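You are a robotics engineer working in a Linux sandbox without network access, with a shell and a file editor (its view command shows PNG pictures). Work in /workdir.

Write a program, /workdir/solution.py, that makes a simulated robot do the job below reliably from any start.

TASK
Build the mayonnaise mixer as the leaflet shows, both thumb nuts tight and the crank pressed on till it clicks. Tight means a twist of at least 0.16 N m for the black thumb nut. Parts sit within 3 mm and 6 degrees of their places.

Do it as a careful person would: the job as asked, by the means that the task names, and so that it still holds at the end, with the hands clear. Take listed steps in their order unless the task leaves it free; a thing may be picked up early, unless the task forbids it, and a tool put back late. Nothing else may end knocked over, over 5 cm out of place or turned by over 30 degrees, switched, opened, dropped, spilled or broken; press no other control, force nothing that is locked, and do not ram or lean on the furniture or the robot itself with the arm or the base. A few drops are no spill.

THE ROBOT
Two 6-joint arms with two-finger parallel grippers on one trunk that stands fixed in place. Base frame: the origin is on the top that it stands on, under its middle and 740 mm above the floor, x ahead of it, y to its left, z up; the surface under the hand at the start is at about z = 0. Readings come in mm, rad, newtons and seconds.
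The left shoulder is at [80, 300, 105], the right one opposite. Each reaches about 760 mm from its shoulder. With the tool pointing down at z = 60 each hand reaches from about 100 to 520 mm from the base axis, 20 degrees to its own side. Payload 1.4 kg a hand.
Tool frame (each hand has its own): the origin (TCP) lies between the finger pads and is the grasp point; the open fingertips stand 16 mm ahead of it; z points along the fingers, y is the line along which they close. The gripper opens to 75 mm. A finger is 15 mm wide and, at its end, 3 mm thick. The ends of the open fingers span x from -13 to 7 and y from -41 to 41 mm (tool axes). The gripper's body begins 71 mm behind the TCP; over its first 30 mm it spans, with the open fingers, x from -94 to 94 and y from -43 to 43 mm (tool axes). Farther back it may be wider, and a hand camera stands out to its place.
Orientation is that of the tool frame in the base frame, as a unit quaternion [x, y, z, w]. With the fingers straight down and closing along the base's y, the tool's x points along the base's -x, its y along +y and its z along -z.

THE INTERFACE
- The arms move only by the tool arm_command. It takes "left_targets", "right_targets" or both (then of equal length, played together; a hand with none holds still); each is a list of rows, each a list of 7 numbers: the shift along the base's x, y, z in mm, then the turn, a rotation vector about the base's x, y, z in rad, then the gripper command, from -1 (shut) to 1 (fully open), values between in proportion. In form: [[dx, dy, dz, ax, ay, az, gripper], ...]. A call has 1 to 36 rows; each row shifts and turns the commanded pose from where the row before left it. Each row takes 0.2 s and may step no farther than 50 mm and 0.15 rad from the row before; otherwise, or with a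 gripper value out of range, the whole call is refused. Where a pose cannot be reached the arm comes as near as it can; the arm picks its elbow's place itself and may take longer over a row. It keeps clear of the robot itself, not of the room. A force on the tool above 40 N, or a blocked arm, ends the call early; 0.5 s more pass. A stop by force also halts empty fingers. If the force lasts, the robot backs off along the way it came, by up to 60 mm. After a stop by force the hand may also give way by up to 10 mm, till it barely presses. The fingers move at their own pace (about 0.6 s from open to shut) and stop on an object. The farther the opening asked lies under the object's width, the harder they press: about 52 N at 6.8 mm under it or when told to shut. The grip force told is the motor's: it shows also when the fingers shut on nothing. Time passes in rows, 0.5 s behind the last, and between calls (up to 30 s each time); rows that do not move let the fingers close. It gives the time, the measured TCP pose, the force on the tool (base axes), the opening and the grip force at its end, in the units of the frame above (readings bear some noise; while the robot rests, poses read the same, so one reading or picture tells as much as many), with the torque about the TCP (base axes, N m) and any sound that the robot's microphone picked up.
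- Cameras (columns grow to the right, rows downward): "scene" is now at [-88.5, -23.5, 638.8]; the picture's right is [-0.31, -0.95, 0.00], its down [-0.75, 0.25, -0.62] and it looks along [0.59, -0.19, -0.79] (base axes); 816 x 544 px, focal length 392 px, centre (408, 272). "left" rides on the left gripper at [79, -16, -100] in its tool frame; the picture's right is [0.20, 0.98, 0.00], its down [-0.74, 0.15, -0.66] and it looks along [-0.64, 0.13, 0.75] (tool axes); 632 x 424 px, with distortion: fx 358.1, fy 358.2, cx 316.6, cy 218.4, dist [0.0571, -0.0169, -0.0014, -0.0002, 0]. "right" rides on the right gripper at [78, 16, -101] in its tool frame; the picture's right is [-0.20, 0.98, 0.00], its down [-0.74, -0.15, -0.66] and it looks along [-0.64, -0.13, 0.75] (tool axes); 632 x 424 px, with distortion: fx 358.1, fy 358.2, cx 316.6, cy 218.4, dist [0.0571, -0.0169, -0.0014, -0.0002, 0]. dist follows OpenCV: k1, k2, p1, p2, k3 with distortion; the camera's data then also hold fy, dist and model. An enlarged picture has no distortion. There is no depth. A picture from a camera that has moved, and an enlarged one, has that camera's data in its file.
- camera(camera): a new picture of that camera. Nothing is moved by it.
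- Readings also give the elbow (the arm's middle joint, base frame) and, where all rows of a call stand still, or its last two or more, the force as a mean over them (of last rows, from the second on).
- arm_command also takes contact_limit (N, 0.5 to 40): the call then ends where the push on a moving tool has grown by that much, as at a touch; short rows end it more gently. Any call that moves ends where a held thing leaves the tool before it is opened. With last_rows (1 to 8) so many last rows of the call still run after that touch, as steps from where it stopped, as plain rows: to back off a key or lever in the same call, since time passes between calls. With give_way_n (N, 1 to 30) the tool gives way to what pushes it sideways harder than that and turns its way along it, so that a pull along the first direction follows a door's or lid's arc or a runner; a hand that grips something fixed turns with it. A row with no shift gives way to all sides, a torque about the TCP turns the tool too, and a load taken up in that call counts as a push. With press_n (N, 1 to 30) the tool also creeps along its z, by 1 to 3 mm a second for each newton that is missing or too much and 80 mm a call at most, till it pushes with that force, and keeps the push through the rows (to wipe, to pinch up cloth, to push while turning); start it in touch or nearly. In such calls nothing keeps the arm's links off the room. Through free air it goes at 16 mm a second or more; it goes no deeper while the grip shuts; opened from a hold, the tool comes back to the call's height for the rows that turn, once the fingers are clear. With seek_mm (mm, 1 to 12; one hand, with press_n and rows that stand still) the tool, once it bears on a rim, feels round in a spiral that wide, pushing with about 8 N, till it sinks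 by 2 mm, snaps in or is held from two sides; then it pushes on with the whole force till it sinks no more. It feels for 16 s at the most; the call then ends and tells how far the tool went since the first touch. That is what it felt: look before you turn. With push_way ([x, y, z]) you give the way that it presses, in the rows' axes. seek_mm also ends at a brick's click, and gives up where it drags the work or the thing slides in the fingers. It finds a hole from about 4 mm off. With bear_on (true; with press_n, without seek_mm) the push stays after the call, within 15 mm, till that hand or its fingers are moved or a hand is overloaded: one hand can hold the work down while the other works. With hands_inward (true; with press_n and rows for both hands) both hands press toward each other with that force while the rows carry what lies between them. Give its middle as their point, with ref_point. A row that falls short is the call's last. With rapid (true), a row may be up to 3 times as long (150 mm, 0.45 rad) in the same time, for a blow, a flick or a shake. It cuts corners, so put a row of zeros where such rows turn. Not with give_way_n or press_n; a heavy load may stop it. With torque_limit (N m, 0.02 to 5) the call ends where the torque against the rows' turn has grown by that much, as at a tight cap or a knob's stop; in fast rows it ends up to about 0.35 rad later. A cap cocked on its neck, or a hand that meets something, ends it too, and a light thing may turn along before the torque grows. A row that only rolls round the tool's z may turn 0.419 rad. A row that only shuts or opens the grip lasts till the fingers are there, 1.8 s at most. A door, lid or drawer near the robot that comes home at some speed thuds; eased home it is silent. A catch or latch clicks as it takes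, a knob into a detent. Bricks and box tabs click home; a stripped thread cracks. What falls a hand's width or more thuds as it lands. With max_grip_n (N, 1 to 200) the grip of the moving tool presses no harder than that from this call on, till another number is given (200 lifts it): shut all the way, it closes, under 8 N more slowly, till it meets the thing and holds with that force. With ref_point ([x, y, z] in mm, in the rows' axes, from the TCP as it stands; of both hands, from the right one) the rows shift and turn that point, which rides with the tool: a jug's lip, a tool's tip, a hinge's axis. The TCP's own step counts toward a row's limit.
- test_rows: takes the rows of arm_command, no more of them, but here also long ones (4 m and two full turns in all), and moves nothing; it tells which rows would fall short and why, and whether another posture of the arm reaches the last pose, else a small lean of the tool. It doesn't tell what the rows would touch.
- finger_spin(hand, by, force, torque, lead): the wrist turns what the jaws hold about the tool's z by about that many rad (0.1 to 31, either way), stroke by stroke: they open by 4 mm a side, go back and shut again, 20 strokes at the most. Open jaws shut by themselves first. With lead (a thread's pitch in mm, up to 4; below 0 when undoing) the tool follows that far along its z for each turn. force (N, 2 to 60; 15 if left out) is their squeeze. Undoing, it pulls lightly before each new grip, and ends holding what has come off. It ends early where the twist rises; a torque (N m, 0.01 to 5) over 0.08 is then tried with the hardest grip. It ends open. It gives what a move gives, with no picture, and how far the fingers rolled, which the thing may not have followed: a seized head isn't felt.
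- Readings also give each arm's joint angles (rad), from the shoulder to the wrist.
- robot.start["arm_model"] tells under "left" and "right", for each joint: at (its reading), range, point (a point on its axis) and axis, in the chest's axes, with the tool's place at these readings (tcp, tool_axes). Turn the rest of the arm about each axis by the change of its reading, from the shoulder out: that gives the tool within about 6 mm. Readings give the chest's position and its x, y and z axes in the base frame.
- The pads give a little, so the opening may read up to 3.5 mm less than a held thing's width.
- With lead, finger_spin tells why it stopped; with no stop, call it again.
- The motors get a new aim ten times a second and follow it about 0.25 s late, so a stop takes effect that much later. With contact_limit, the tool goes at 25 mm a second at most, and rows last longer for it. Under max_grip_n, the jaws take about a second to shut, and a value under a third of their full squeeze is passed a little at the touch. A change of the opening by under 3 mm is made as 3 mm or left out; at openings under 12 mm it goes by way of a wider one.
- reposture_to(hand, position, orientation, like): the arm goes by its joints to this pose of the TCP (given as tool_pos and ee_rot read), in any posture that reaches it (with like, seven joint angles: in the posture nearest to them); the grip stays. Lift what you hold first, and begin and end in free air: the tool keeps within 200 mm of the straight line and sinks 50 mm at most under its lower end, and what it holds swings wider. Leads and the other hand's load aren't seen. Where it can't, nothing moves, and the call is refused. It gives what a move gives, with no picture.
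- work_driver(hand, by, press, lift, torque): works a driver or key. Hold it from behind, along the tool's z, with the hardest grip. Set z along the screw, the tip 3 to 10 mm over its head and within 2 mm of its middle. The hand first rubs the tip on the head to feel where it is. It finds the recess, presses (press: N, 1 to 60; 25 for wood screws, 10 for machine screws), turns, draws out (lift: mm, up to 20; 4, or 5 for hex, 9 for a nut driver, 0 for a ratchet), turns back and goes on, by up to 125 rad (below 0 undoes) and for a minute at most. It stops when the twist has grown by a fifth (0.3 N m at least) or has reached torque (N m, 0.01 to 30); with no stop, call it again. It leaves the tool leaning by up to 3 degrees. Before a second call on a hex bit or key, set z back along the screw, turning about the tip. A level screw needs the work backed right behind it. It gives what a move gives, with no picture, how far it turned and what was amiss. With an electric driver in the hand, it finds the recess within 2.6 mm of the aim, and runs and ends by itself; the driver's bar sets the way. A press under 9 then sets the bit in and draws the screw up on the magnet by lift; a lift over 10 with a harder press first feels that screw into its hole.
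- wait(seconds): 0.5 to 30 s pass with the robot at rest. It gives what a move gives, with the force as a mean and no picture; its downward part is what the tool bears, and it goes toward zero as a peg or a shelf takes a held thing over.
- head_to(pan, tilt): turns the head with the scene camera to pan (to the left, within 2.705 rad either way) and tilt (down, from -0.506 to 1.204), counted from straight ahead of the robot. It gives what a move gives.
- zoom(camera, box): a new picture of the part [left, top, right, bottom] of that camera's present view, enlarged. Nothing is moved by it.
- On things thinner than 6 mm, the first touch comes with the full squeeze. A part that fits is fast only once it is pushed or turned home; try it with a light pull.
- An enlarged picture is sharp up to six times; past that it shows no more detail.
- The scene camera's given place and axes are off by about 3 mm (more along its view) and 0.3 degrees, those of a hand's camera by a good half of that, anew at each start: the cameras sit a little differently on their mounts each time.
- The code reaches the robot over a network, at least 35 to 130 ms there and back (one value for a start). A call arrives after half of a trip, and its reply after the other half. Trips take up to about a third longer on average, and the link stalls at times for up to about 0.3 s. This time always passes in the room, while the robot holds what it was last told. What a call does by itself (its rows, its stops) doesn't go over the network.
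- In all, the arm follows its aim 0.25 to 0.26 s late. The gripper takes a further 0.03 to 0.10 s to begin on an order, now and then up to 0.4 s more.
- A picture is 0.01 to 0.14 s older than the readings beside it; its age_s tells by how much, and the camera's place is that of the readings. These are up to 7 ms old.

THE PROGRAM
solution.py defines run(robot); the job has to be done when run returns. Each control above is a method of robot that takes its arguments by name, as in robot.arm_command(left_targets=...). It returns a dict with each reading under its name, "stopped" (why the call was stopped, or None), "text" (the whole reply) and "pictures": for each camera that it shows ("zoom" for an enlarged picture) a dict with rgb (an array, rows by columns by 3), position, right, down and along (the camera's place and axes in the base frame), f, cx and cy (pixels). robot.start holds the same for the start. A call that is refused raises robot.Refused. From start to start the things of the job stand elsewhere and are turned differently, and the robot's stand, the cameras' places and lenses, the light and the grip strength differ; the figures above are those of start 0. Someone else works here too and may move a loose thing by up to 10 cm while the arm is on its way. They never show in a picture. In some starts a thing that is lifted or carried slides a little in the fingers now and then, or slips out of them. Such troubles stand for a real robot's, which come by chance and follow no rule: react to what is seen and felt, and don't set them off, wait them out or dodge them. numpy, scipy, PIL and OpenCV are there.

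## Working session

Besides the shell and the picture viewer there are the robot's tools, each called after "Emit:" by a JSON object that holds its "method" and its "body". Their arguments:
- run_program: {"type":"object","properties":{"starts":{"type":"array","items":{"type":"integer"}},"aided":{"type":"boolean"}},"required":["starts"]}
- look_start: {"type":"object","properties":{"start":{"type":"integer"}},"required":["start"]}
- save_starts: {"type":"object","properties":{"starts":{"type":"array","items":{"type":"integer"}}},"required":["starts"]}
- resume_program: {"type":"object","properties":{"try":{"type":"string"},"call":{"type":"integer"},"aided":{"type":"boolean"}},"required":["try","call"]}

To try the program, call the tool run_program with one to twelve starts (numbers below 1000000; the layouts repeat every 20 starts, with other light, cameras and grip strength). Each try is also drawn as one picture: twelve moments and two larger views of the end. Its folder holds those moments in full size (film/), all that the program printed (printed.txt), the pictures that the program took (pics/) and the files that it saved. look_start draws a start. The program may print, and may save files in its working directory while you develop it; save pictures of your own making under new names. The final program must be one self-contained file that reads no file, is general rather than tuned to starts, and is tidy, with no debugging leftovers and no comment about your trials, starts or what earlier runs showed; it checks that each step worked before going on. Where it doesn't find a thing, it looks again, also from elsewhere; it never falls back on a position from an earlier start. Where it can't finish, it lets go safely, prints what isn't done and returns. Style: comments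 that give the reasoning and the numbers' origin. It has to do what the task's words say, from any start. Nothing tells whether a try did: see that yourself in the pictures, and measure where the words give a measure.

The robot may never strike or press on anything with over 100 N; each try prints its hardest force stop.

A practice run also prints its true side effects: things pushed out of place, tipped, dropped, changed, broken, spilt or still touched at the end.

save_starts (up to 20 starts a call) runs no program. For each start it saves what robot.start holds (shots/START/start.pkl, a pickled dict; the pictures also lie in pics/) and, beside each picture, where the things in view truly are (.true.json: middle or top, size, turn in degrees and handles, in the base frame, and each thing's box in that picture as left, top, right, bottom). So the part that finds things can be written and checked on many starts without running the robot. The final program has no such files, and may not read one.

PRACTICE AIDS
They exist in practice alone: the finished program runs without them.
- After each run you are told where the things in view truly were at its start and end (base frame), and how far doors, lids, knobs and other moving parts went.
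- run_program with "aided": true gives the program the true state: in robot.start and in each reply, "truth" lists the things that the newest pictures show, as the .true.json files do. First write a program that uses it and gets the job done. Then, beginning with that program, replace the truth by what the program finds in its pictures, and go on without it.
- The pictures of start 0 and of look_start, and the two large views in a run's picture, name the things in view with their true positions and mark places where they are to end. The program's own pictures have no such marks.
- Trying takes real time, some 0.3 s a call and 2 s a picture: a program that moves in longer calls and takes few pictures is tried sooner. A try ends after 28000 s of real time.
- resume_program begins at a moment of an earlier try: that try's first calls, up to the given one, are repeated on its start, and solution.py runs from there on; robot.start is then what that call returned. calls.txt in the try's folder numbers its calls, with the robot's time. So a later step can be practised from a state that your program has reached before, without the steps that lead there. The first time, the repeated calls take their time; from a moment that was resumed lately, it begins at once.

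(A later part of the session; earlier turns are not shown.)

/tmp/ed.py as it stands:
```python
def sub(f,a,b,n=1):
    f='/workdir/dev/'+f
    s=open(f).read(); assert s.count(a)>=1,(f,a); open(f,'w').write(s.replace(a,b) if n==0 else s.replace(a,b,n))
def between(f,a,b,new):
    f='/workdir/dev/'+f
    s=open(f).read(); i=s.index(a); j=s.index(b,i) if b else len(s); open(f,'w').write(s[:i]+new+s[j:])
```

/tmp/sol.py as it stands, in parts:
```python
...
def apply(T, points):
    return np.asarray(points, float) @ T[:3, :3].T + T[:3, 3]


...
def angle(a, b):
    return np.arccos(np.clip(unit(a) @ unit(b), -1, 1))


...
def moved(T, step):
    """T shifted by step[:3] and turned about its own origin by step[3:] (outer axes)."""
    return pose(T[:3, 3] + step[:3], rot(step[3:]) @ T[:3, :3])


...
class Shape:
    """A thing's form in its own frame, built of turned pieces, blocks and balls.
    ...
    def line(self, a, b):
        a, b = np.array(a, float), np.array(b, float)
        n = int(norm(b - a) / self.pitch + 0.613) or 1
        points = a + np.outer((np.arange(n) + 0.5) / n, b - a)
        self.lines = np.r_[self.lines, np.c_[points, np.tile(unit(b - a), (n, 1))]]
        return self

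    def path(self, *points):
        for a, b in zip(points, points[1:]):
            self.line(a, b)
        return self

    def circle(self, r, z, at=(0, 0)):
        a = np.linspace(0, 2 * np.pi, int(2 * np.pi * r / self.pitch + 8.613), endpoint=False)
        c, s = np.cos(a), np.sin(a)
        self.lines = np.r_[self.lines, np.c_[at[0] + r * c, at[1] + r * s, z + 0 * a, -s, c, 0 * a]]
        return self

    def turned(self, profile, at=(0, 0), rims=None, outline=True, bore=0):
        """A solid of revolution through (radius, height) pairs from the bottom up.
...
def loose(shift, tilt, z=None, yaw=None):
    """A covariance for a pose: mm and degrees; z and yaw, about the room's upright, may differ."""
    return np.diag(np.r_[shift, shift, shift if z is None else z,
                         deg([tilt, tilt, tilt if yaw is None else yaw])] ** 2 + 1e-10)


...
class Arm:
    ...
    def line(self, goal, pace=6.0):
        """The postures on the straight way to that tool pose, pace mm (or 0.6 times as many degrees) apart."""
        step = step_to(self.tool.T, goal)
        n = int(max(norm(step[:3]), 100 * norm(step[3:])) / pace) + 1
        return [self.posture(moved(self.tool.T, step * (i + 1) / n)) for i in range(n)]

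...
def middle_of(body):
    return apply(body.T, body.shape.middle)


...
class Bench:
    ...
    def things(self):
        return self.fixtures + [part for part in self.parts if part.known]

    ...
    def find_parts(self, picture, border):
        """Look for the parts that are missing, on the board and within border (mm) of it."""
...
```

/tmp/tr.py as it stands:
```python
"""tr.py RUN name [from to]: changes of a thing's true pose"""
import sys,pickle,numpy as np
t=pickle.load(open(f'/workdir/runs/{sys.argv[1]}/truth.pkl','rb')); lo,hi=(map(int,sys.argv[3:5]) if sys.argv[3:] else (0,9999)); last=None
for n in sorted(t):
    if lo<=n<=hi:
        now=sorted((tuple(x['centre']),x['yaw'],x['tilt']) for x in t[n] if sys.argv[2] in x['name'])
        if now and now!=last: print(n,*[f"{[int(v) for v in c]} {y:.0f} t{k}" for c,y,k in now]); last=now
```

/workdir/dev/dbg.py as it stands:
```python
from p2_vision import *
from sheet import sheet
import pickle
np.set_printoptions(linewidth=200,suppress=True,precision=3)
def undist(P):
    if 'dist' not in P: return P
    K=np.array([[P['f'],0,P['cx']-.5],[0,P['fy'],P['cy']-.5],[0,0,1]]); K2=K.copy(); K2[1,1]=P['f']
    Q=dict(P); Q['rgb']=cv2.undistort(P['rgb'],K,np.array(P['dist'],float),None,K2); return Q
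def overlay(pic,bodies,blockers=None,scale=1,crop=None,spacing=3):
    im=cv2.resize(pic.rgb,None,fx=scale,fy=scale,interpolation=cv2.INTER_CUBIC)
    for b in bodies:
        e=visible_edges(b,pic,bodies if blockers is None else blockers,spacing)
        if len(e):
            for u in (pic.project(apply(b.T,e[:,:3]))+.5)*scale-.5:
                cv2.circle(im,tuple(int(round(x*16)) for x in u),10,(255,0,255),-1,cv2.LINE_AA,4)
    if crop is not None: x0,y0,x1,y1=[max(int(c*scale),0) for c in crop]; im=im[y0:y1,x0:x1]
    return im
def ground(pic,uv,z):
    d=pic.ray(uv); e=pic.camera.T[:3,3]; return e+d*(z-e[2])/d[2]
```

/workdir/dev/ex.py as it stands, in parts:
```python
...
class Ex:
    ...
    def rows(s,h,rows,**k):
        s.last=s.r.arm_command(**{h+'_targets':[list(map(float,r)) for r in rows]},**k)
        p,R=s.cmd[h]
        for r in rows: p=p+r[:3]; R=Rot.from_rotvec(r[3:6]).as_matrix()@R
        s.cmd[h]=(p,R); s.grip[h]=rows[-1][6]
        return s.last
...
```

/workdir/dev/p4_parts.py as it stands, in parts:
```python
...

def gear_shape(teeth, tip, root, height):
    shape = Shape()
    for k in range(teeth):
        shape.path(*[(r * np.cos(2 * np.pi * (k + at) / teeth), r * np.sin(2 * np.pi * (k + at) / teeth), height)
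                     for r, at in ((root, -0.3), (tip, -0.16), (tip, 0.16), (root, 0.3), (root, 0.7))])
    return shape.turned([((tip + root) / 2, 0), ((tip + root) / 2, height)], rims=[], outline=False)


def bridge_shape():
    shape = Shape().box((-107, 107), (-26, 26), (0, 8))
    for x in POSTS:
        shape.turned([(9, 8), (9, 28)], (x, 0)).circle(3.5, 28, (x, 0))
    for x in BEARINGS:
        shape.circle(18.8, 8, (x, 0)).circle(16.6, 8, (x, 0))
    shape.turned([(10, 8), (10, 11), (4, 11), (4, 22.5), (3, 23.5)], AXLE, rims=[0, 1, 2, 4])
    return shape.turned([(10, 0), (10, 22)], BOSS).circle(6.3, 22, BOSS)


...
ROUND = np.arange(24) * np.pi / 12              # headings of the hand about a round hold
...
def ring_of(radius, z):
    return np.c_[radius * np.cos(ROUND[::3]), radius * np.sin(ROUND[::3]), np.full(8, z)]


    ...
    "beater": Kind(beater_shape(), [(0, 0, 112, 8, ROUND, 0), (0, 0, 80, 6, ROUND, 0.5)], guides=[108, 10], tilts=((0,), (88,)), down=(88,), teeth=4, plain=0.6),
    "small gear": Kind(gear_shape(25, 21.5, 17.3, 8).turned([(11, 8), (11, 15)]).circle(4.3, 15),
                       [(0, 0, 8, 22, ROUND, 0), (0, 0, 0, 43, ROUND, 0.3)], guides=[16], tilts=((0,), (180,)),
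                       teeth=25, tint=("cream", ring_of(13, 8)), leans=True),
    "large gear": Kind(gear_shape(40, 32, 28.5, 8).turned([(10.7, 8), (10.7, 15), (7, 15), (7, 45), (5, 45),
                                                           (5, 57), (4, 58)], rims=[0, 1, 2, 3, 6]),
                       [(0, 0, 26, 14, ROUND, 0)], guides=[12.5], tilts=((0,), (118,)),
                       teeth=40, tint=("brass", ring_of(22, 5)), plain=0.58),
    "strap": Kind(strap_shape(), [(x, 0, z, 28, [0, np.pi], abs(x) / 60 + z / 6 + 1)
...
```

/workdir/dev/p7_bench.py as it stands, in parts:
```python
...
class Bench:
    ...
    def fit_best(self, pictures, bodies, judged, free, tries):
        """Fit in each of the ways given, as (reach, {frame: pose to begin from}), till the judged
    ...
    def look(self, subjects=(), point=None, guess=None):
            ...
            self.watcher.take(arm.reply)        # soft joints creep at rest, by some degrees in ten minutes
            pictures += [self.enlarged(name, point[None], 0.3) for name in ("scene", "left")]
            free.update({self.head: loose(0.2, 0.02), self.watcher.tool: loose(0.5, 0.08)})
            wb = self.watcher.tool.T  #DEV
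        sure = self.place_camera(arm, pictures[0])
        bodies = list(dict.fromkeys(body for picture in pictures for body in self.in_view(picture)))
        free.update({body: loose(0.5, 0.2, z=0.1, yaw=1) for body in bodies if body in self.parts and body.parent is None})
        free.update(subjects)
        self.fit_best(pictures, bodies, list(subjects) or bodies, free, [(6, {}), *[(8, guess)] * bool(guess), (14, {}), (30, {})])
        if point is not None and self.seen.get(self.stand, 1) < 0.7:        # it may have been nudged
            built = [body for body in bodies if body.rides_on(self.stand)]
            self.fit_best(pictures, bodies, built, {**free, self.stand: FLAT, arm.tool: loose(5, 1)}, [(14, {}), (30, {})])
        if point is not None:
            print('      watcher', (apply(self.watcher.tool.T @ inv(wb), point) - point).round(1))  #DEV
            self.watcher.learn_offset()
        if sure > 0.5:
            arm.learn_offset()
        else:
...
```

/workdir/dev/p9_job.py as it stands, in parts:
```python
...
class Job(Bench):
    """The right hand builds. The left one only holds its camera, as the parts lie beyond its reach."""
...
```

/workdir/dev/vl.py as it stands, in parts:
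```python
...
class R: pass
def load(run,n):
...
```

View /tmp/s.jpg

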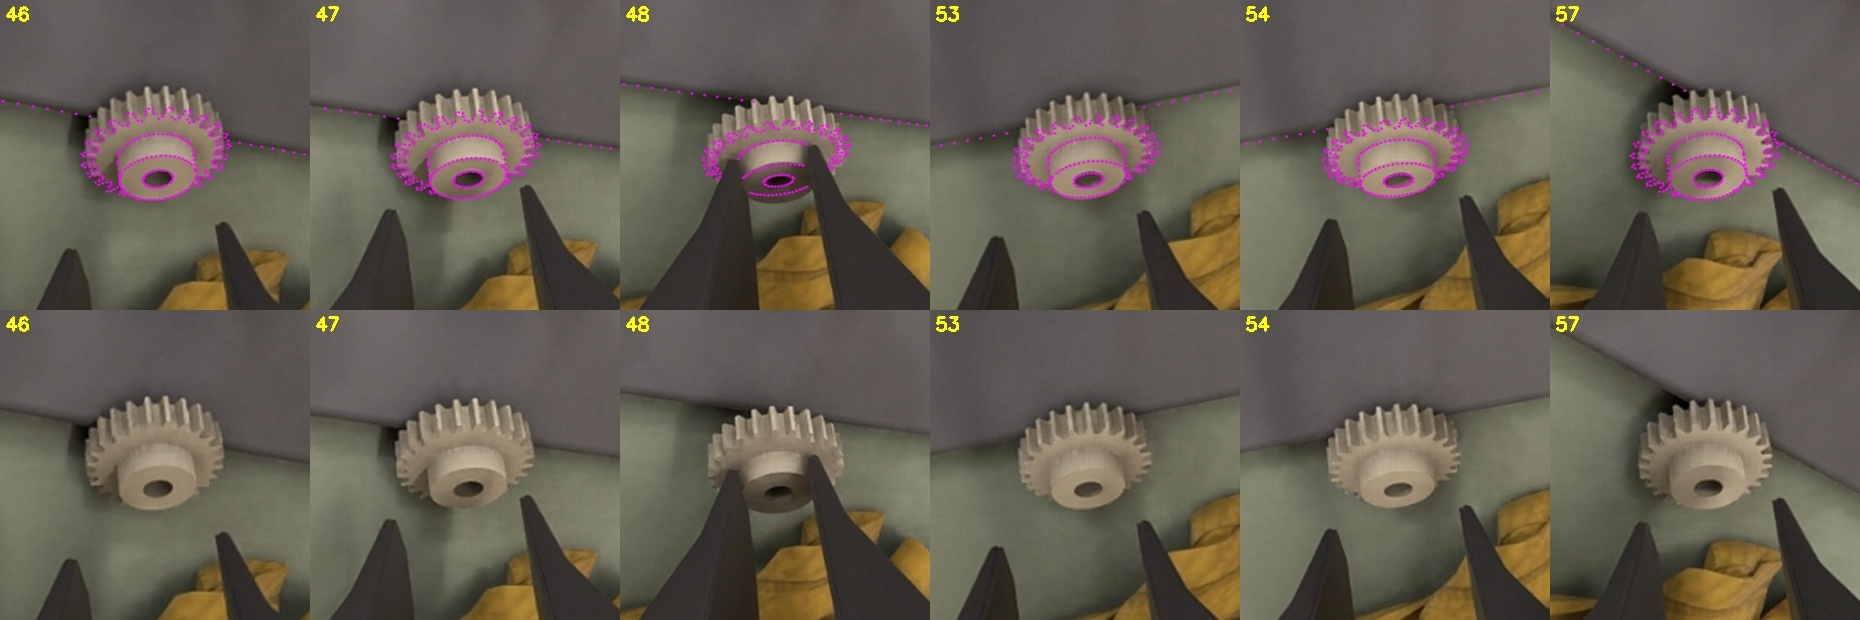

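```bash
cd /workdir/dev; cat vl.py; python - <<'E'
import re,glob,numpy as np,collections
S=collections.defaultdict(list)
for f in glob.glob('/workdir/runs/03[01]*/log.txt'):
    for l in open(f):
        m=re.match(r"\s+look (\d+) sure (\S+) .*\{'([a-z ]+)': ([-\d.]+)(.*)",l)
        if m and m.group(3)!='stand': S[m.group(3).replace('left ','').replace('right ','')].append(float(m.group(4)))
for k,v in S.items(): print(k,len(v),np.percentile(v,[0,1,5,25,50,90]).round(2))
E
```

```text
"""view looks: vl.py RUN n1,n2,.. [width]  -> /tmp/s.jpg"""
import sys,glob; sys.path.insert(0,'/workdir/dev')
from dbg import *
from p9_job import *
class R: pass
def load(run,n):
    f=glob.glob(f'/workdir/runs/{run if "_" in str(run) else "%03d_*"%int(run)}/looks/{int(n):03d}_*.pkl')[0]; d=pickle.load(open(f,'rb'))
    r=R(); r.start=pickle.load(open('/workdir/shots/0/start.pkl','rb')); b=Job(r)
    allb={x.name:x for x in [b.stand,b.foot,b.board,b.rack,b.leaflet,b.rests,b.room]+b.parts}
    bodies=[]
    for k,T in d['bodies'].items(): allb[k].parent=None
    for k,T in d['bodies'].items(): allb[k].T=T; bodies.append(allb[k])
    arms=[Body('arm',Shape().beads(bl),T,grow=1) for T,bl in d['arm']]
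    pics=[Picture(dict(rgb=cv2.imdecode(p['jpg'],1),f=p['f'],cx=p['centre'][0]+.5,cy=p['centre'][1]+.5),Body(p['cam'],T=p['T'])) for p in d['pictures']]
    return d,allb,bodies,arms,pics
if __name__=='__main__':
    ims=[]; raw='raw' in sys.argv
    for n in sys.argv[2].split(','):
        n,_,which=n.partition(':')
        d,allb,bodies,arms,pics=load(sys.argv[1],n)
        for i,p in enumerate(pics):
            if not which or str(i) in which: ims.append(cv2.putText(p.rgb.copy() if raw else overlay(p,bodies,bodies+arms,spacing=5),f'{n} {d["tag"]}',(5,20),0,.6,(255,255,0),2))
    sheet(ims,'/tmp/s.jpg',int(sys.argv[3]) if len(sys.argv)>3 else 2,int(sys.argv[4]) if len(sys.argv)>4 and sys.argv[4].isdigit() else None)
jar 159 [0.9  0.92 1.03 1.17 1.23 1.33]
bridge 157 [0.93 0.94 1.05 1.09 1.11 1.13]
beater 412 [0.7  0.75 0.9  1.01 1.07 1.12]
small gear 322 [0.35 0.46 0.68 0.81 0.86 0.98]
large gear 147 [0.21 0.8  0.95 0.99 1.02 1.08]
strap 200 [1.05 1.07 1.13 1.17 1.19 1.28]
thumb nut 558 [0.83 0.89 0.96 1.   1.03 1.11]
crank 538 [0.68 0.87 0.98 1.06 1.11 1.18]
funnel 158 [1.   1.02 1.03 1.07 1.1  1.17]
drip pin 154 [0.64 1.03 1.14 1.19 1.22 1.33]
```

```bash
cd /workdir/runs; ls 031_start138/looks | grep gear; python /tmp/crop.py 031_start138 "left small gear" 7 28 31,32,33 raw @620
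```

```text
030_left_small_gear.pkl
031_left_small_gear.pkl
032_left_small_gear.pkl
033_left_small_gear_left_beater.pkl
034_left_small_gear_left_beater.pkl
035_left_small_gear_left_beater.pkl
036_right_small_gear.pkl
037_right_small_gear.pkl
038_right_small_gear.pkl
039_right_small_gear_right_beater.pkl
040_right_small_gear_right_beater.pkl
041_right_small_gear_right_beater.pkl
042_large_gear.pkl
043_large_gear.pkl
044_large_gear.pkl
045_large_gear_bridge.pkl
046_large_gear_bridge.pkl
047_large_gear_bridge.pkl
093_crank_large_gear.pkl
094_crank_large_gear.pkl
095_crank_large_gear.pkl
108_crank_large_gear.pkl
```

```bash
cd /workdir/runs; python /tmp/crop.py 031_start138 "left small gear" 7 28 31,32,33:0 raw @620; cp /tmp/s.jpg /tmp/a.jpg; python /tmp/crop.py 031_start138 "left small gear" 7 28 31,32,33:0  @620; python -c "
import cv2,numpy as np
cv2.imwrite('/tmp/s.jpg',np.vstack([cv2.imread('/tmp/a.jpg'),cv2.imread('/tmp/s.jpg')]))"
```

```text
(no output)
```

View /tmp/s.jpg

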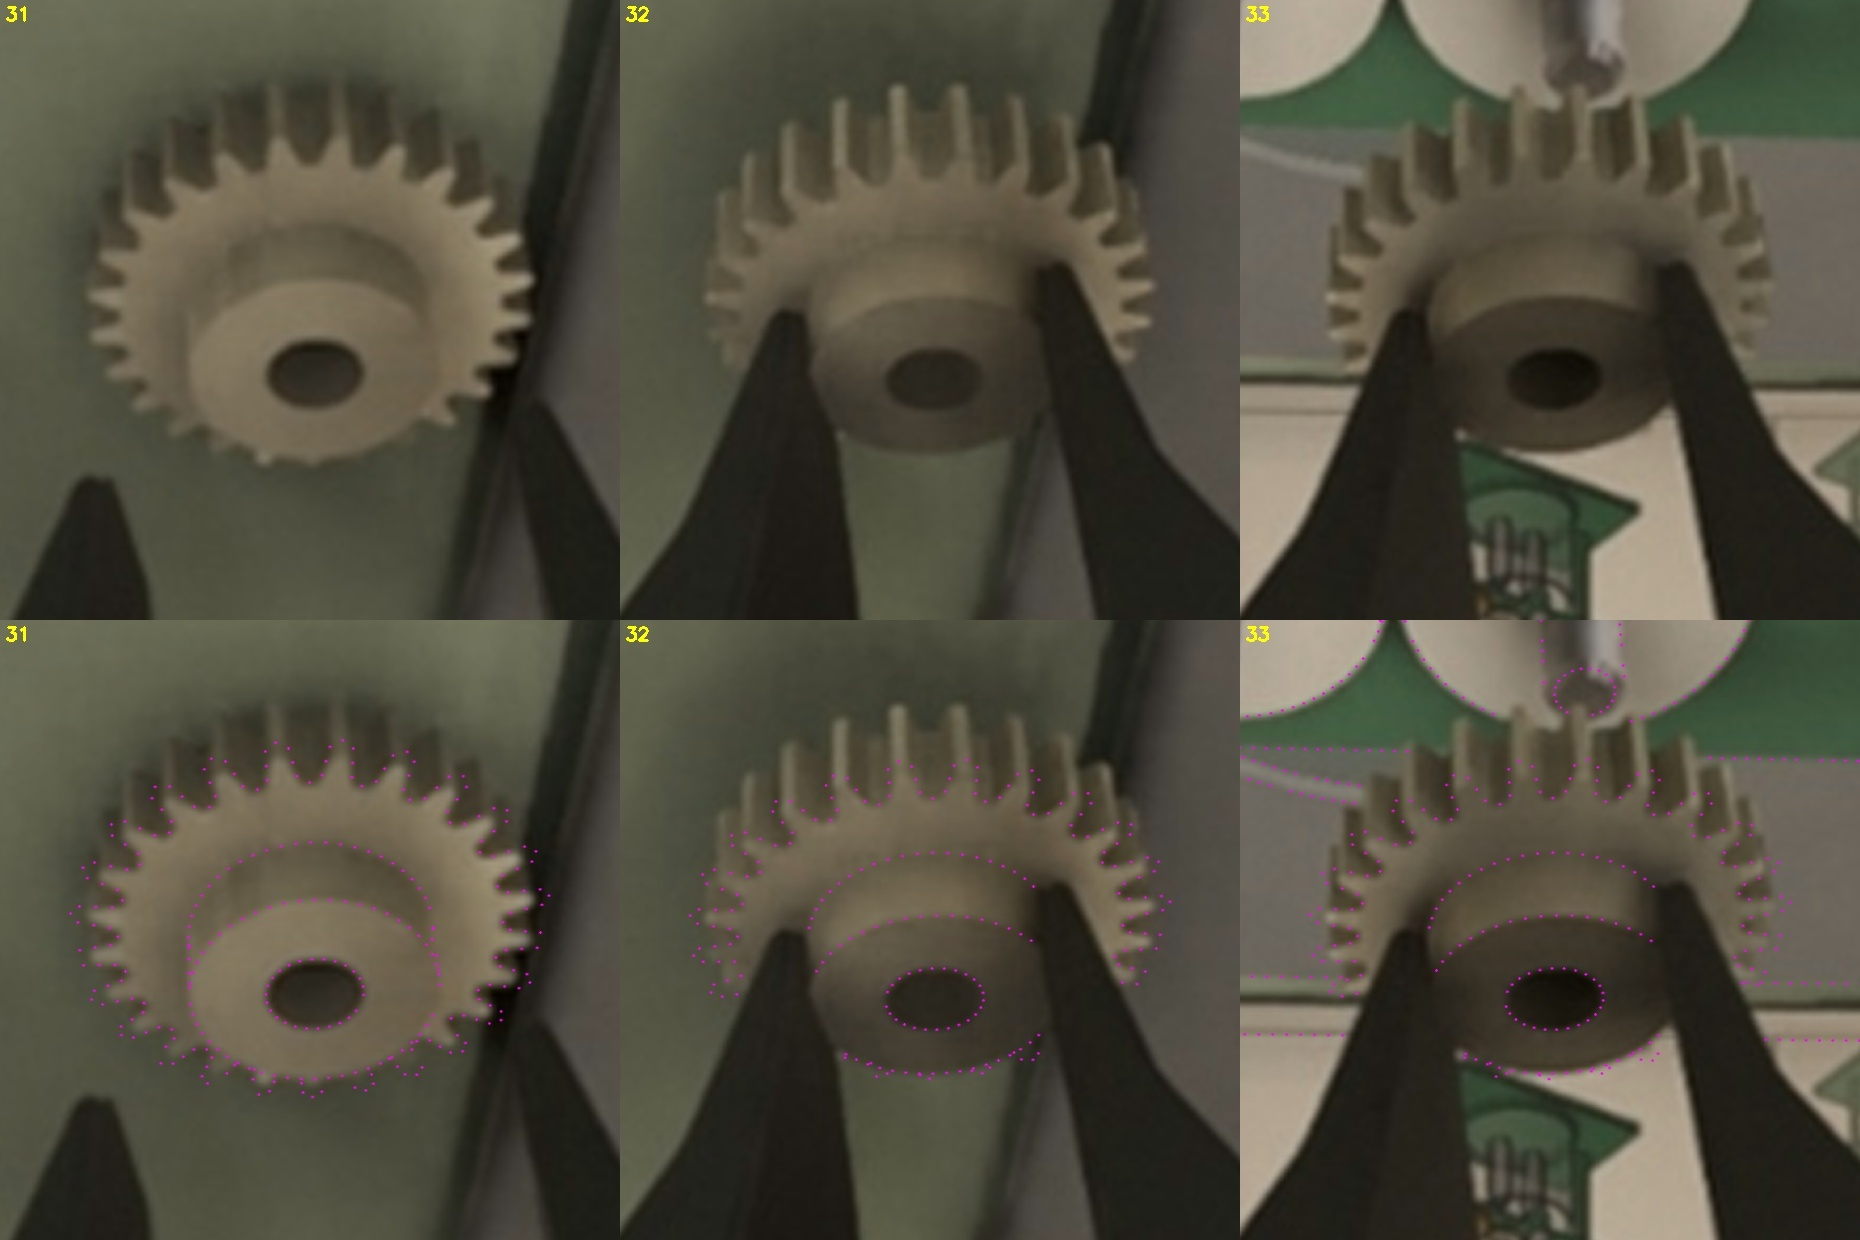

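```bash
cd /tmp; cat > gfit.py <<'E'
import sys; sys.path.insert(0,'/workdir/dev')
from vl import *
import os,copy
kind=sys.argv[1]
def gear(teeth,tip,root,h,wt,wr,verts,bottom):
    s=Shape()
    for k in range(teeth):
        pts=[(r*np.cos(2*np.pi*(k+at)/teeth),r*np.sin(2*np.pi*(k+at)/teeth)) for r,at in((root,-wr),(tip,-wt),(tip,wt),(root,wr),(root,1-wr))]
        s.path(*[(*p,h) for p in pts])
        if bottom: s.path(*[(*p,0) for p in pts])
        if verts:
            for p in pts[1:3]: s.line((*p,0),(*p,h))
    return s.turned([((tip+root)/2,0),((tip+root)/2,h)],rims=[],outline=False)
def small(P,v,b): return gear(25,P['tip'],P['root'],P['h'],P['wt'],P['wr'],v,b).turned([(P['hub'],P['h']),(P['hub'],P['top'])]).circle(P['bore'],P['top'])
def large(P,v,b): return gear(40,P['tip'],P['root'],P['h'],P['wt'],P['wr'],v,b).turned([(10.7, 8), (10.7, 15), (7, 15), (7, 45), (5, 45),(5, 57), (4, 58)], rims=[0, 1, 2, 3, 6])
cases=[]
for run in ['031_start138','031_start143','031_start144','031_start147','031_start149','030_start120','030_start133','030_start134']:
    fs=[f for f in sorted(os.listdir(f'/workdir/runs/{run}/looks')) if f[4:].startswith(('left_small','right_small') if kind=='small' else 'large')]
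    for f in fs[1::3] if kind=='small' else fs[1::2]:
        d,allb,bodies,arms,pics=load(run,f[:3]); name=' '.join(d['tag'].split()[:3 if kind=='small' else 2])
        cases.append((allb[name],allb[name].T,bodies+arms,pics))
print(len(cases))
def score(P,v=0,b=0):
    sh=(small if kind=='small' else large)(P,v,b); out=[]
    for part,T,bl,pics in cases:
        part.shape=sh; part.T=T
        f=fit(pics,[part],{part:loose(1,1.5)},bl,2.5)[part]
        out.append(np.concatenate(f).mean())
    return np.mean(out)
P=dict(tip=20.25,root=16.9,h=8,wt=.11,wr=.3,hub=11,top=15,bore=4.3) if kind=='small' else dict(tip=31.5,root=28.1,h=8,wt=.12,wr=.3)
print('old',score(dict(P,tip=21.5,root=17.3,wt=.16) if kind=='small' else dict(P,tip=32,root=28.5,wt=.16)))
print('new',[(v,b,round(score(P,v,b),3)) for v in(0,1) for b in(0,1)])
steps=dict(tip=.3,root=.3,h=.4,wt=.03,wr=.04,hub=.2,top=.4,bore=.15)
for k in P:
    s=[score(dict(P,**{k:P[k]+i*steps[k]}),1,1) for i in(-1,0,1)]
    c=s[0]-2*s[1]+s[2]; P[k]+=steps[k]*np.clip((s[0]-s[2])/2/c if c<0 else 2*np.sign(s[2]-s[0]),-1.5,1.5); print(k,np.round(s,3),round(P[k],2),flush=True)
print('fit',[(v,b,round(score(P,v,b),3)) for v in(0,1) for b in(0,1)])
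E
export OMP_NUM_THREADS=1; python gfit.py small > g1.txt & python gfit.py large > g2.txt; wait; cat g1.txt g2.txt
```

```text
32
old 0.5977429265405237
new [(0, 0, np.float64(0.687)), (0, 1, np.float64(0.638)), (1, 0, np.float64(0.652)), (1, 1, np.float64(0.625))]
tip [0.638 0.625 0.571] 20.0
root [0.619 0.638 0.649] 17.35
h [0.642 0.651 0.632] 7.94
wt [0.641 0.651 0.654] 0.14
wr [0.64  0.654 0.655] 0.32
hub [0.65  0.655 0.653] 11.04
top [0.646 0.654 0.65 ] 15.06
bore [0.655 0.654 0.652] 4.18
fit [(0, 0, np.float64(0.721)), (0, 1, np.float64(0.672)), (1, 0, np.float64(0.683)), (1, 1, np.float64(0.655))]
24
old 0.5897224953032166
new [(0, 0, np.float64(0.619)), (0, 1, np.float64(0.591)), (1, 0, np.float64(0.607)), (1, 1, np.float64(0.591))]
tip [0.612 0.591 0.531] 31.18
root [0.59  0.613 0.625] 28.55
h [0.624 0.627 0.594] 7.84
wt [0.628 0.629 0.624] 0.11
wr [0.619 0.629 0.631] 0.33
fit [(0, 0, np.float64(0.659)), (0, 1, np.float64(0.637)), (1, 0, np.float64(0.645)), (1, 1, np.float64(0.631))]
```

```bash
cd /tmp; cat > gfit2.py <<'E'
import sys; sys.path.insert(0,'/workdir/dev')
from vl import *
import os,time
src=open('/tmp/gfit.py').read(); exec(src[src.index('def gear('):src.index('cases=[]')])
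P=dict(tip=20.1,root=17.3,h=8,wt=.125,wr=.325,hub=11,top=15,bore=4.2)
cases=[]
for run,ns in (('031_start151',[46,47,48,53,54,57,68,69]),('031_start142',[52,53]),('031_start146',[66,67,72]),('031_start138',[31,32,37,38])):
    for n in ns:
        d,allb,bodies,arms,pics=load(run,n); name=' '.join(d['tag'].split()[:3]); cases.append((allb[name],allb[name].T,bodies+arms,pics))
for v,b in eval(sys.argv[1]):
    sh=small(P,v,b); rng=np.random.default_rng(0); t=time.time(); rows=[]
    for part,T,bl,pics in cases:
        part.shape=sh; res=[]
        for i in range(24):
            part.T=moved(T,rng.normal(0,1,6)*np.r_[1.5,1.5,1.5,deg([4,4,4])]); reach=(6,14)[i%2]
            s=np.concatenate(fit(pics,[part],{part:loose(3,6)},bl,reach,{part:T})[part]).mean(); res.append((s,part.T,reach))
        s0,T0,_=max(res,key=lambda r:r[0])
        good=np.array([norm(T0[:3,3]-r[1][:3,3])<1.2 and angle(T0[:3,2],r[1][:3,2])<deg(2) for r in res]); sc=np.array([r[0] for r in res])
        rows.append((s0,good[::2].mean(),good[1::2].mean(),sc[~good].max(initial=0)/s0,np.degrees(angle(T0[:3,2],Z)),*apply(T0,[0,0,7.5])))
    print(v,b,'time',round(time.time()-t)); np.set_printoptions(suppress=True,precision=2,linewidth=150); print(np.array(rows)); print(np.mean(rows,0)[:4],flush=True)
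E
export OMP_NUM_THREADS=1; python gfit2.py '[(0,0),(1,0)]' > g1.txt & python gfit2.py '[(1,1)]' > g2.txt; wait; cat g1.txt g2.txt; ls /tmp/*.py
```

```text
0 0 time 7
[[   0.68    0.67    0.83    0.67   38.08  320.98 -600.74   17.69]
 [   0.67    0.58    0.67    0.78   37.79  321.39 -600.49   17.6 ]
 [   0.45    0.08    0.08    0.97   33.11  323.53 -603.17   37.27]
 [   0.63    0.33    0.42    0.88   30.17  320.32 -603.71   14.83]
 [   0.66    0.17    0.67    0.89   29.96  320.76 -604.15   14.72]
 [   0.67    0.67    0.5     0.81   26.39  323.36 -607.02   15.86]
 [   0.7     0.75    0.75    0.8    25.89  331.65 -607.59   14.49]
 [   0.65    0.67    0.83    0.7    27.44  332.96 -607.71   28.77]
 [   0.65    0.5     0.75    0.83   32.58  320.12 -602.37   16.32]
 [   0.47    0.33    0.      0.96   29.35  320.29 -603.79   34.31]
 [   0.67    0.58    1.      0.82   36.74  301.66 -605.08   17.73]
 [   0.48    0.08    0.      0.75   29.5   304.75 -610.98   44.27]
 [   0.33    0.08    0.      0.97   42.85  300.86 -604.91   16.07]
 [   0.78    0.33    1.      0.56    0.27  198.99 -445.44    7.48]
 [   0.7     0.75    1.      0.66    0.68  200.85 -448.19   28.23]
 [   0.76    0.58    0.75    0.64    0.23  274.15 -463.41   19.45]
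 [   0.68    0.75    0.92    0.59    0.67  275.48 -465.48   36.95]]
[0.63 0.47 0.6  0.78]
1 0 time 9
[[   0.68    0.75    1.      0.49   38.26  320.79 -600.59   18.22]
 [   0.67    0.67    0.67    0.76   37.83  321.42 -600.51   17.56]
 [   0.6     0.      0.25    0.89   32.71  324.5  -604.03   35.39]
 [   0.64    0.42    0.75    0.9    29.96  320.24 -604.37   13.66]
 [   0.66    0.25    0.75    0.95   29.9   320.66 -604.54   14.09]
 [   0.67    0.5     0.58    0.86   26.34  323.89 -607.28   15.13]
 [   0.69    0.75    0.67    0.79   26.05  331.98 -607.57   14.27]
 [   0.65    0.58    0.83    0.75   27.93  333.22 -607.58   28.68]
 [   0.65    0.58    0.75    0.78   32.71  320.11 -602.32   16.41]
 [   0.56    0.5     0.42    0.94   28.83  320.79 -605.19   31.97]
 [   0.66    0.83    1.      0.67   36.85  301.58 -604.94   18.08]
 [   0.52    0.08    0.      0.92   28.93  304.61 -611.47   43.41]
 [   0.42    0.      0.25    0.96   43.87  300.35 -607.17   13.83]
 [   0.7     0.42    1.      0.51    0.24  199.02 -445.59    7.33]
 [   0.67    0.83    1.      0.73    0.47  200.81 -448.34   28.12]
 [   0.7     0.58    0.83    0.61    0.12  274.21 -463.5    19.35]
 [   0.68    0.83    0.92    0.66    0.71  275.43 -465.48   36.98]]
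[0.64 0.5  0.69 0.77]
1 1 time 10
[[   0.66    0.75    1.      0.54   38.31  320.9  -600.66   17.97]
 [   0.66    0.67    0.75    0.75   37.82  321.46 -600.54   17.46]
 [   0.61    0.      0.25    0.87   32.81  324.5  -604.05   35.34]
 [   0.63    0.42    0.58    0.91   30.06  320.2  -604.62   13.29]
 [   0.65    0.17    0.92    0.94   29.95  320.61 -604.79   13.72]
 [   0.66    0.5     0.58    0.81   26.43  324.01 -607.35   14.99]
 [   0.67    0.75    0.75    0.79   25.96  332.05 -607.57   14.24]
 [   0.64    0.58    0.75    0.74   28.06  333.25 -607.56   28.67]
 [   0.63    0.58    0.75    0.79   32.73  320.14 -602.37   16.33]
 [   0.56    0.58    0.5     0.92   28.76  320.8  -605.13   32.09]
 [   0.64    0.83    1.      0.64   36.88  301.61 -604.99   17.99]
 [   0.5     0.08    0.      0.95   28.94  304.66 -611.59   43.27]
 [   0.4     0.      0.33    0.95   41.01  300.13 -606.81   14.04]
 [   0.7     0.42    0.92    0.61    0.18  199.02 -445.69    7.23]
 [   0.65    0.83    1.      0.72    0.42  200.81 -448.28   28.18]
 [   0.7     0.5     0.75    0.86    0.18  274.28 -463.55   19.27]
 [   0.66    0.83    0.92    0.62    0.79  275.47 -465.52   36.94]]
[0.63 0.5  0.69 0.79]
/tmp/a.py
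/tmp/b.py
/tmp/br.py
/tmp/c.py
/tmp/cl.py
/tmp/col.py
/tmp/crop.py
/tmp/d.py
/tmp/e.py
/tmp/e1.py
/tmp/e2.py
/tmp/e3.py
/tmp/e4.py
/tmp/e5.py
/tmp/ed.py
/tmp/endt.py
/tmp/f1.py
/tmp/f2.py
/tmp/f3.py
/tmp/gfit.py
/tmp/gfit2.py
/tmp/lag.py
/tmp/lag2.py
/tmp/lay.py
/tmp/lc.py
/tmp/mock.py
/tmp/mos.py
/tmp/p9_old.py
/tmp/prof.py
/tmp/sol.py
/tmp/st.py
/tmp/t10.py
/tmp/t11.py
/tmp/t12.py
/tmp/t13.py
/tmp/t14.py
/tmp/t15.py
/tmp/t2.py
/tmp/t3.py
/tmp/t4.py
/tmp/t5.py
/tmp/t6.py
/tmp/t7.py
/tmp/t8.py
/tmp/t9.py
/tmp/tfind.py
/tmp/tplan.py
/tmp/tplan2.py
/tmp/tr.py
```

```bash
cd /tmp; cat > e1.py <<'E'
from ed import *
between('p4_parts.py','def gear_shape','def bridge_shape','''def gear_shape(teeth, tip, root, height):
    shape = Shape()
    for k in range(teeth):
        tooth = [np.array([r * np.cos(2 * np.pi * (k + at) / teeth), r * np.sin(2 * np.pi * (k + at) / teeth), height])
                 for r, at in ((root, -0.325), (tip, -0.125), (tip, 0.125), (root, 0.325), (root, 0.675))]
        shape.path(*tooth)
        for corner in tooth[1:3]:
            shape.line(corner, corner - Z * height)
    return shape.turned([((tip + root) / 2, 0), ((tip + root) / 2, height)], rims=[], outline=False)


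''')
sub('p4_parts.py','gear_shape(25, 21.5, 17.3, 8).turned([(11, 8), (11, 15)]).circle(4.3, 15)','gear_shape(25, 20.1, 17.3, 8).turned([(11, 8), (11, 15)]).circle(4.2, 15)')
sub('p4_parts.py','(0, 0, 0, 43, ROUND, 0.3)','(0, 0, 0, 40, ROUND, 0.3)')
sub('p4_parts.py','gear_shape(40, 32, 28.5, 8)','gear_shape(40, 31.2, 28.6, 8)')
sub('p4_parts.py','tint=("brass", ring_of(22, 5)), plain=0.58)','tint=("brass", ring_of(22, 5)), plain=0.62)')
sub('p7_bench.py','''        self.fit_best(pictures, bodies, list(subjects) or bodies, free, [(6, {}), *[(8, guess)] * bool(guess), (14, {}), (30, {})])
''','''        # A fit can lock on the wrong tooth or rim, so one that is poor is begun anew from other likely poses.
        rng = np.random.default_rng(0)
        others = [(14, {body: moved(body.T, rng.multivariate_normal(np.zeros(6), free[body])) for body in subjects})
                  for _ in range(8 if subjects else 0)]
        tries = [(6, {}), *[(8, guess)] * bool(guess), (14, {}), (30, {}), *others]
        self.fit_best(pictures, bodies, list(subjects) or bodies, free, tries)
''')
E
python e1.py; cat tfind.py
```

```text
import sys; sys.path.insert(0,'/workdir/dev')
from dbg import *
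import p7_bench
from p7_bench import *
import time,json,glob
class R: pass
def load(f):
    S=pickle.load(open(f,'rb')); r=R(); r.start=S['start']; b=Bench(r); b.arm.read=S['read']; b.arm.place_tool()
    return S,b,Picture(paste(S['tiles']),b.head)
if __name__=='__main__':
  p7_bench.DEBUG=int(sys.argv[2]) if len(sys.argv)>2 else 0
  for f in sorted(glob.glob(sys.argv[1])):
    print(f); t=time.time(); S,b,pic=load(f); b.find_fixtures(pic); print(b.board.T[:3,3],b.stand.T[:3,3],b.leaflet.T[:3,3],b.head.T[:3,3],time.time()-t)
    b.find_parts(pic,110); print(time.time()-t)
    sheet([overlay(pic,b.things(),b.blockers(),1,(0,300,2000,1500))],'/tmp/s.jpg',1,1600)
```

```bash
cd /tmp; cat > tsurvey.py <<'E'
"""re-run find_parts on recorded surveys; compare with the truth"""
import sys; sys.path.insert(0,'/workdir/dev')
from vl import *
import io,contextlib,time,re
for run in sys.argv[1:]:
    d,allb,bodies,arms,pics=load(run,1)
    r=R(); r.start=pickle.load(open('/workdir/shots/0/start.pkl','rb')); b=Job(r)
    for x in (b.board,b.stand,b.leaflet): x.T=d['bodies'][x.name]
    b.fixtures=[b.stand,b.foot,b.board,b.rack,b.leaflet,b.rests,b.room]; b.blockers=lambda:b.things()+arms
    o=io.StringIO(); t=time.time()
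    with contextlib.redirect_stdout(o): b.find_parts(pics[0],110)
    tr=pickle.load(open(f'/workdir/runs/{run}/truth.pkl','rb')); T=[x for n in sorted(tr) if n<20 for x in tr[n]]
    errs={p.name:round(min(norm(middle_of(p)-x['centre']) for x in T if p.name.split()[-1] in x['name']),1) for p in b.parts if p.known}
    print(run[-3:],'%.0fs'%(time.time()-t),'missing',[p.name for p in b.parts if not p.known],'far',{k:float(v) for k,v in errs.items() if v>8},' '.join(re.sub(r'\s+',' ',l)[6:] for l in o.getvalue().splitlines() if 'gear' in l),flush=True)
E
export OMP_NUM_THREADS=1; cd /workdir/runs; python /tmp/tsurvey.py 031_start1{38,39,42,43,44,45,46,47,49,51} > /tmp/g1.txt & python /tmp/tsurvey.py 030_start1{20,21,28,30,32,33,34,35,36,37} > /tmp/g2.txt; wait; cat /tmp/g1.txt /tmp/g2.txt | cut -c1-260
```

```text
138 26s missing [] far {}  gear 0.97 [ 364. -452. 41.] 1 True small gear 0.96 [ 199. -445. 8.] 0 True  small gear 0.91 [ 274. -463. 20.] 0 True
139 25s missing [] far {}  gear 0.98 [ 357. -483. 41.] 1 True small gear 0.99 [ 241. -407. 20.] 0 True  small gear 0.97 [ 185. -442. 8.] 0 True
142 26s missing ['right small gear'] far {}  gear 1.03 [ 350. -461. 41.] 0 True small gear 0.98 [ 193. -397. 8.] 0 True  small gear 0.67 [ 310. -596. 19.] 48 True
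143 25s missing [] far {}  gear 0.99 [ 496. -405. 41.] 1 True small gear 0.96 [ 192. -402. 8.] 0 True  small gear 0.94 [ 270. -441. 20.] 0 True
144 25s missing [] far {}  gear 1.02 [ 362. -428. 41.] 0 True small gear 0.96 [ 198. -382. 8.] 0 True  small gear 0.9 [ 299. -488. 20.] 0 True
145 24s missing [] far {}  gear 1.05 [ 344. -422. 41.] 0 True small gear 1.09 [ 222. -425. 17.] 38 True  small gear 0.94 [ 273. -487. 20.] 0 True
146 24s missing [] far {}  gear 1.01 [ 346. -443. 41.] 0 True small gear 1.02 [ 201. -455. 8.] 0 True  small gear 0.92 [ 300. -603. 18.] 40 True
147 23s missing [] far {}  gear 1.03 [ 353. -456. 41.] 0 True small gear 0.97 [ 197. -455. 8.] 0 True  small gear 0.9 [ 298. -554. 20.] 0 True
149 26s missing ['right small gear'] far {}  gear 1.03 [ 297. -441. 41.] 0 True small gear 1.03 [ 199. -473. 20.] 0 True
151 26s missing [] far {}  gear 0.91 [ 339. -420. 41.] 0 True small gear 0.92 [ 197. -406. 8.] 0 True  small gear 0.89 [ 320. -598. 18.] 45 True
120 45s missing [] far {}  gear 0.98 [ 395. -432. 41.] 1 True small gear 0.97 [ 179. -378. 8.] 1 True  small gear 0.87 [ 284. -541. 20.] 0 True
121 25s missing [] far {}  gear 0.99 [ 350. -441. 41.] 0 True small gear 0.97 [ 207. -452. 14.] 22 True  small gear 0.92 [ 270. -417. 20.] 0 True
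128 25s missing [] far {}  gear 1.02 [ 376. -449. 41.] 0 True small gear 1.08 [ 216. -409. 18.] 40 True  small gear 0.91 [ 303. -482. 20.] 0 True
130 25s missing [] far {}  gear 1.02 [ 353. -439. 41.] 1 True small gear 0.98 [ 207. -463. 8.] 0 True  small gear 0.96 [ 188. -384. 8.] 0 True
132 30s missing ['right thumb nut'] far {}  gear 0.99 [ 364. -487. 41.] 1 True small gear 0.93 [ 269. -418. 20.] 0 True  small gear 0.91 [ 279. -519. 20.] 0 True
133 24s missing [] far {}  gear 1.0 [ 347. -500. 41.] 0 True small gear 0.95 [ 173. -437. 8.] 0 True  small gear 0.92 [ 256. -465. 20.] 0 True
134 30s missing ['right thumb nut'] far {}  gear 0.99 [ 355. -438. 41.] 1 True small gear 0.94 [ 205. -448. 8.] 0 True  small gear 0.87 [ 284. -537. 20.] 0 True
135 24s missing [] far {}  gear 0.96 [ 397. -432. 41.] 0 True small gear 1.0 [ 215. -422. 15.] 25 True  small gear 0.89 [ 268. -539. 20.] 0 True
136 25s missing [] far {}  gear 0.96 [ 347. -473. 41.] 1 True small gear 0.96 [ 180. -413. 8.] 0 True  small gear 0.96 [ 251. -454. 20.] 0 True
137 23s missing [] far {}  gear 1.0 [ 408. -430. 41.] 1 True small gear 1.0 [ 246. -429. 20.] 1 True  small gear 0.95 [ 258. -519. 20.] 0 True
```

```bash
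cd /workdir/runs; for r in 139 145; do echo "=========== $r"; awk '/== crank  call/,/== crank carried/' 031_start$r/log.txt | grep "==\|grasp\|crank:\|opening" | cut -c1-150; done; python /tmp/tr.py 031_start145 "crank" 700 1200 | awk '$0 ~ /, (2[0-9]|3[0-3])\]/' | awk '{k=$2$3$5$6; if(k!=l) print; l=k}' | head -60; grep -c "crank again" 03[01]*/log.txt | tr '\n' ' '
```

```text
=========== 139
== crank  call 754  t 1247  real 2337
   grasp [-2.  9. 21.] [ 0.39  0.31 -0.86] q [-0.4   0.31  1.84  0.72  1.11 -1.34]
   opening 22.4 23.4 55.2
== crank again  call 777  t 1292  real 2391
   grasp [-2.  9. 21.] [ 0.5   0.1  -0.86] q [0.77 0.57 1.49 0.62 1.85 0.13]
   opening 22.4 23.4 55.2
== crank again  call 803  t 1328  real 2442
   grasp [-2.  9. 21.] [ 0.49  0.1  -0.87] q [0.76 0.58 1.46 0.64 1.83 0.13]
   opening 22.4 23.4 55.0
== crank again  call 832  t 1367  real 2498
   grasp [41.  8. 33.] [ 0.57  0.39 -0.73] q [0.58 0.32 1.98 0.08 1.55 0.09]
   opening 16.5 17.8 54.8
== crank again  call 860  t 1407  real 2538
crank: the crank can't be brought to lie as it should
== crank  call 861  t 1408  real 2539
   grasp [ 3. -5. 25.] [ 0.42 -0.25 -0.87] q [0.73 0.81 1.04 1.12 2.06 1.21]
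   opening 22.7 23.4 54.8
== crank carried  call 894  t 1455  real 2587
== crank  call 998  t 1598  real 2783
== end  call 1002  t 1600  real 2788
=========== 145
== crank  call 791  t 1409  real 2508
   grasp [ 0.  9. 22.] [ 0.62  0.02 -0.79] q [-0.4   0.26  2.01  0.26  1.31 -0.15]
   opening 23.0 23.4 58.1
== crank again  call 817  t 1455  real 2563
   grasp [ 0.  9. 22.] [-0.05  0.6  -0.8 ] q [ 0.51  0.65  1.37  0.82  0.99 -0.96]
   opening 23.0 23.4 58.1
== crank again  call 842  t 1491  real 2611
   grasp [ 0.  9. 22.] [-0.04  0.6  -0.8 ] q [ 0.51  0.64  1.39  0.8   0.99 -0.96]
   opening 23.0 23.4 57.8
== crank again  call 867  t 1525  real 2658
   grasp [-2.  9. 21.] [ 0.18  0.5  -0.85] q [ 0.61  0.49  1.63  0.54  1.26 -0.97]
   opening 22.5 23.4 57.6
== crank again  call 892  t 1565  real 2716
crank: the crank can't be brought to lie as it should
== crank  call 893  t 1566  real 2716
   grasp [-2.  9. 21.] [ 0.48  0.12 -0.87] q [0.73 0.65 1.37 0.65 1.8  0.11]
   opening 22.5 23.4 57.7
== crank again  call 940  t 1642  real 2802
   grasp [ 0.  9. 22.] [-0.02  0.59 -0.81] q [ 0.52  0.65  1.38  0.79  1.02 -0.87]
   opening 23.0 23.4 57.9
== crank again  call 967  t 1682  real 2856
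   grasp [ 0.  9. 22.] [-0.04  0.59 -0.81] q [ 0.51  0.65  1.38  0.8   1.01 -0.94]
   opening 23.0 23.4 58.1
== crank again  call 995  t 1721  real 2912
   grasp [ 0.  9. 22.] [-0.03  0.59 -0.8 ] q [ 0.52  0.64  1.4   0.79  1.01 -0.95]
   opening 23.0 23.4 57.8
== crank again  call 1021  t 1757  real 2955
crank: the crank can't be brought to lie as it should
== crank  call 1022  t 1758  real 2956
   grasp [43.  8. 33.] [-0.17  0.7  -0.7 ] q [ 0.4   0.93  0.93  1.1   0.78 -1.03]
crank: the right arm can't get there
== crank  call 1044  t 1791  real 2983
   grasp [43.  8. 33.] [-0.16  0.7  -0.69] q [ 0.4   0.93  0.95  1.09  0.78 -1.03]
   opening 16.5 17.8 58.0
== crank again  call 1102  t 1878  real 3075
   grasp [ 4. -2. 20.] [ 0.39  0.02 -0.92] q [0.65 0.83 1.04 0.94 1.79 0.55]
crank: something is in the hand's way
== crank  call 1112  t 1897  real 3097
   grasp [ 4. -7. 23.] [ 0.62 -0.32 -0.72] q [0.76 0.88 1.02 0.93 2.28 1.1 ]
   opening 22.5 23.4 57.9
== crank carried  call 1159  t 1973  real 3168
== crank  call 1275  t 2133  real 3374
== end  call 1279  t 2135  real 3377
700 [444, -446, 23] -100 t89
714 [444, -447, 23] -100 t89
799 [447, -447, 23] -103 t89
800 [448, -446, 23] -103 t89
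808 [449, -12, 30] 1 t89
809 [446, -13, 30] 2 t89
815 [447, -14, 23] 2 t89
825 [447, -13, 23] 2 t89
834 [445, -14, 25] 2 t88
835 [444, -14, 25] 2 t88
837 [445, -14, 24] 2 t88
839 [446, -13, 23] 2 t89
861 [446, -13, 27] 2 t88
862 [446, -12, 24] 2 t88
864 [447, -12, 23] 2 t89
874 [447, -12, 23] 1 t86
875 [447, -11, 23] 1 t86
876 [448, -11, 23] 1 t86
885 [445, -13, 26] -61 t88
886 [446, -12, 26] -61 t89
887 [448, -11, 26] -61 t89
889 [449, -12, 23] -61 t89
920 [450, -12, 23] -62 t86
921 [450, -11, 23] -62 t87
930 [447, -15, 26] 1 t89
931 [446, -15, 26] 1 t89
932 [449, -13, 30] 1 t89
933 [450, -13, 30] 1 t89
934 [447, -13, 29] 1 t89
935 [448, -13, 25] 1 t90
937 [450, -11, 23] -2 t89
947 [450, -10, 23] -2 t88
948 [450, -10, 23] -3 t89
950 [449, -10, 23] -3 t89
961 [448, -12, 29] 2 t89
964 [449, -12, 23] 1 t89
989 [448, -10, 25] 2 t89
990 [448, -9, 23] 2 t89
992 [449, -9, 23] 2 t89
1004 [449, -8, 23] 1 t86
1005 [449, -8, 23] 1 t87
1012 [446, -7, 23] 2 t89
1013 [446, -6, 23] 2 t89
1014 [447, -7, 23] 2 t89
1015 [447, -8, 25] 2 t89
1016 [448, -7, 23] 2 t89
1018 [449, -7, 23] 2 t89
1071 [447, -8, 23] -3 t89
1074 [446, -7, 23] -4 t89
1082 [451, -8, 23] -1 t89
1083 [450, -8, 27] -1 t89
1099 [455, -17, 31] -148 t0
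1104 [458, -19, 31] -146 t1
1106 [471, -13, 31] -146 t0
1111 [472, -14, 31] -146 t3
1112 [473, -14, 31] -146 t3
1114 [474, -16, 32] -146 t9
1115 [472, -13, 31] -146 t0
1146 [471, -17, 31] -147 t0
1149 [478, -17, 31] -147 t0
030_start120/log.txt:2 030_start121/log.txt:3 030_start122/log.txt:2 030_start123/log.txt:2 030_start128/log.txt:6 030_start130/log.txt:1 030_start132/log.txt:1 030_start133/log.txt:2 030_start134/log.txt:3 030_start135/log.txt:1 030_start136/log.txt:2 030_start137/log.txt:2 031_start138/log.txt:2 031_start139/log.txt:4 031_start142/log.txt:2 031_start143/log.txt:1 031_start144/log.txt:1 031_start145/log.txt:9 031_start146/log.txt:1 031_start147/log.txt:2 031_start149/log.txt:2 031_start151/log.txt:2 031_start158/log.txt:2 031_start159/log.txt:5 
```

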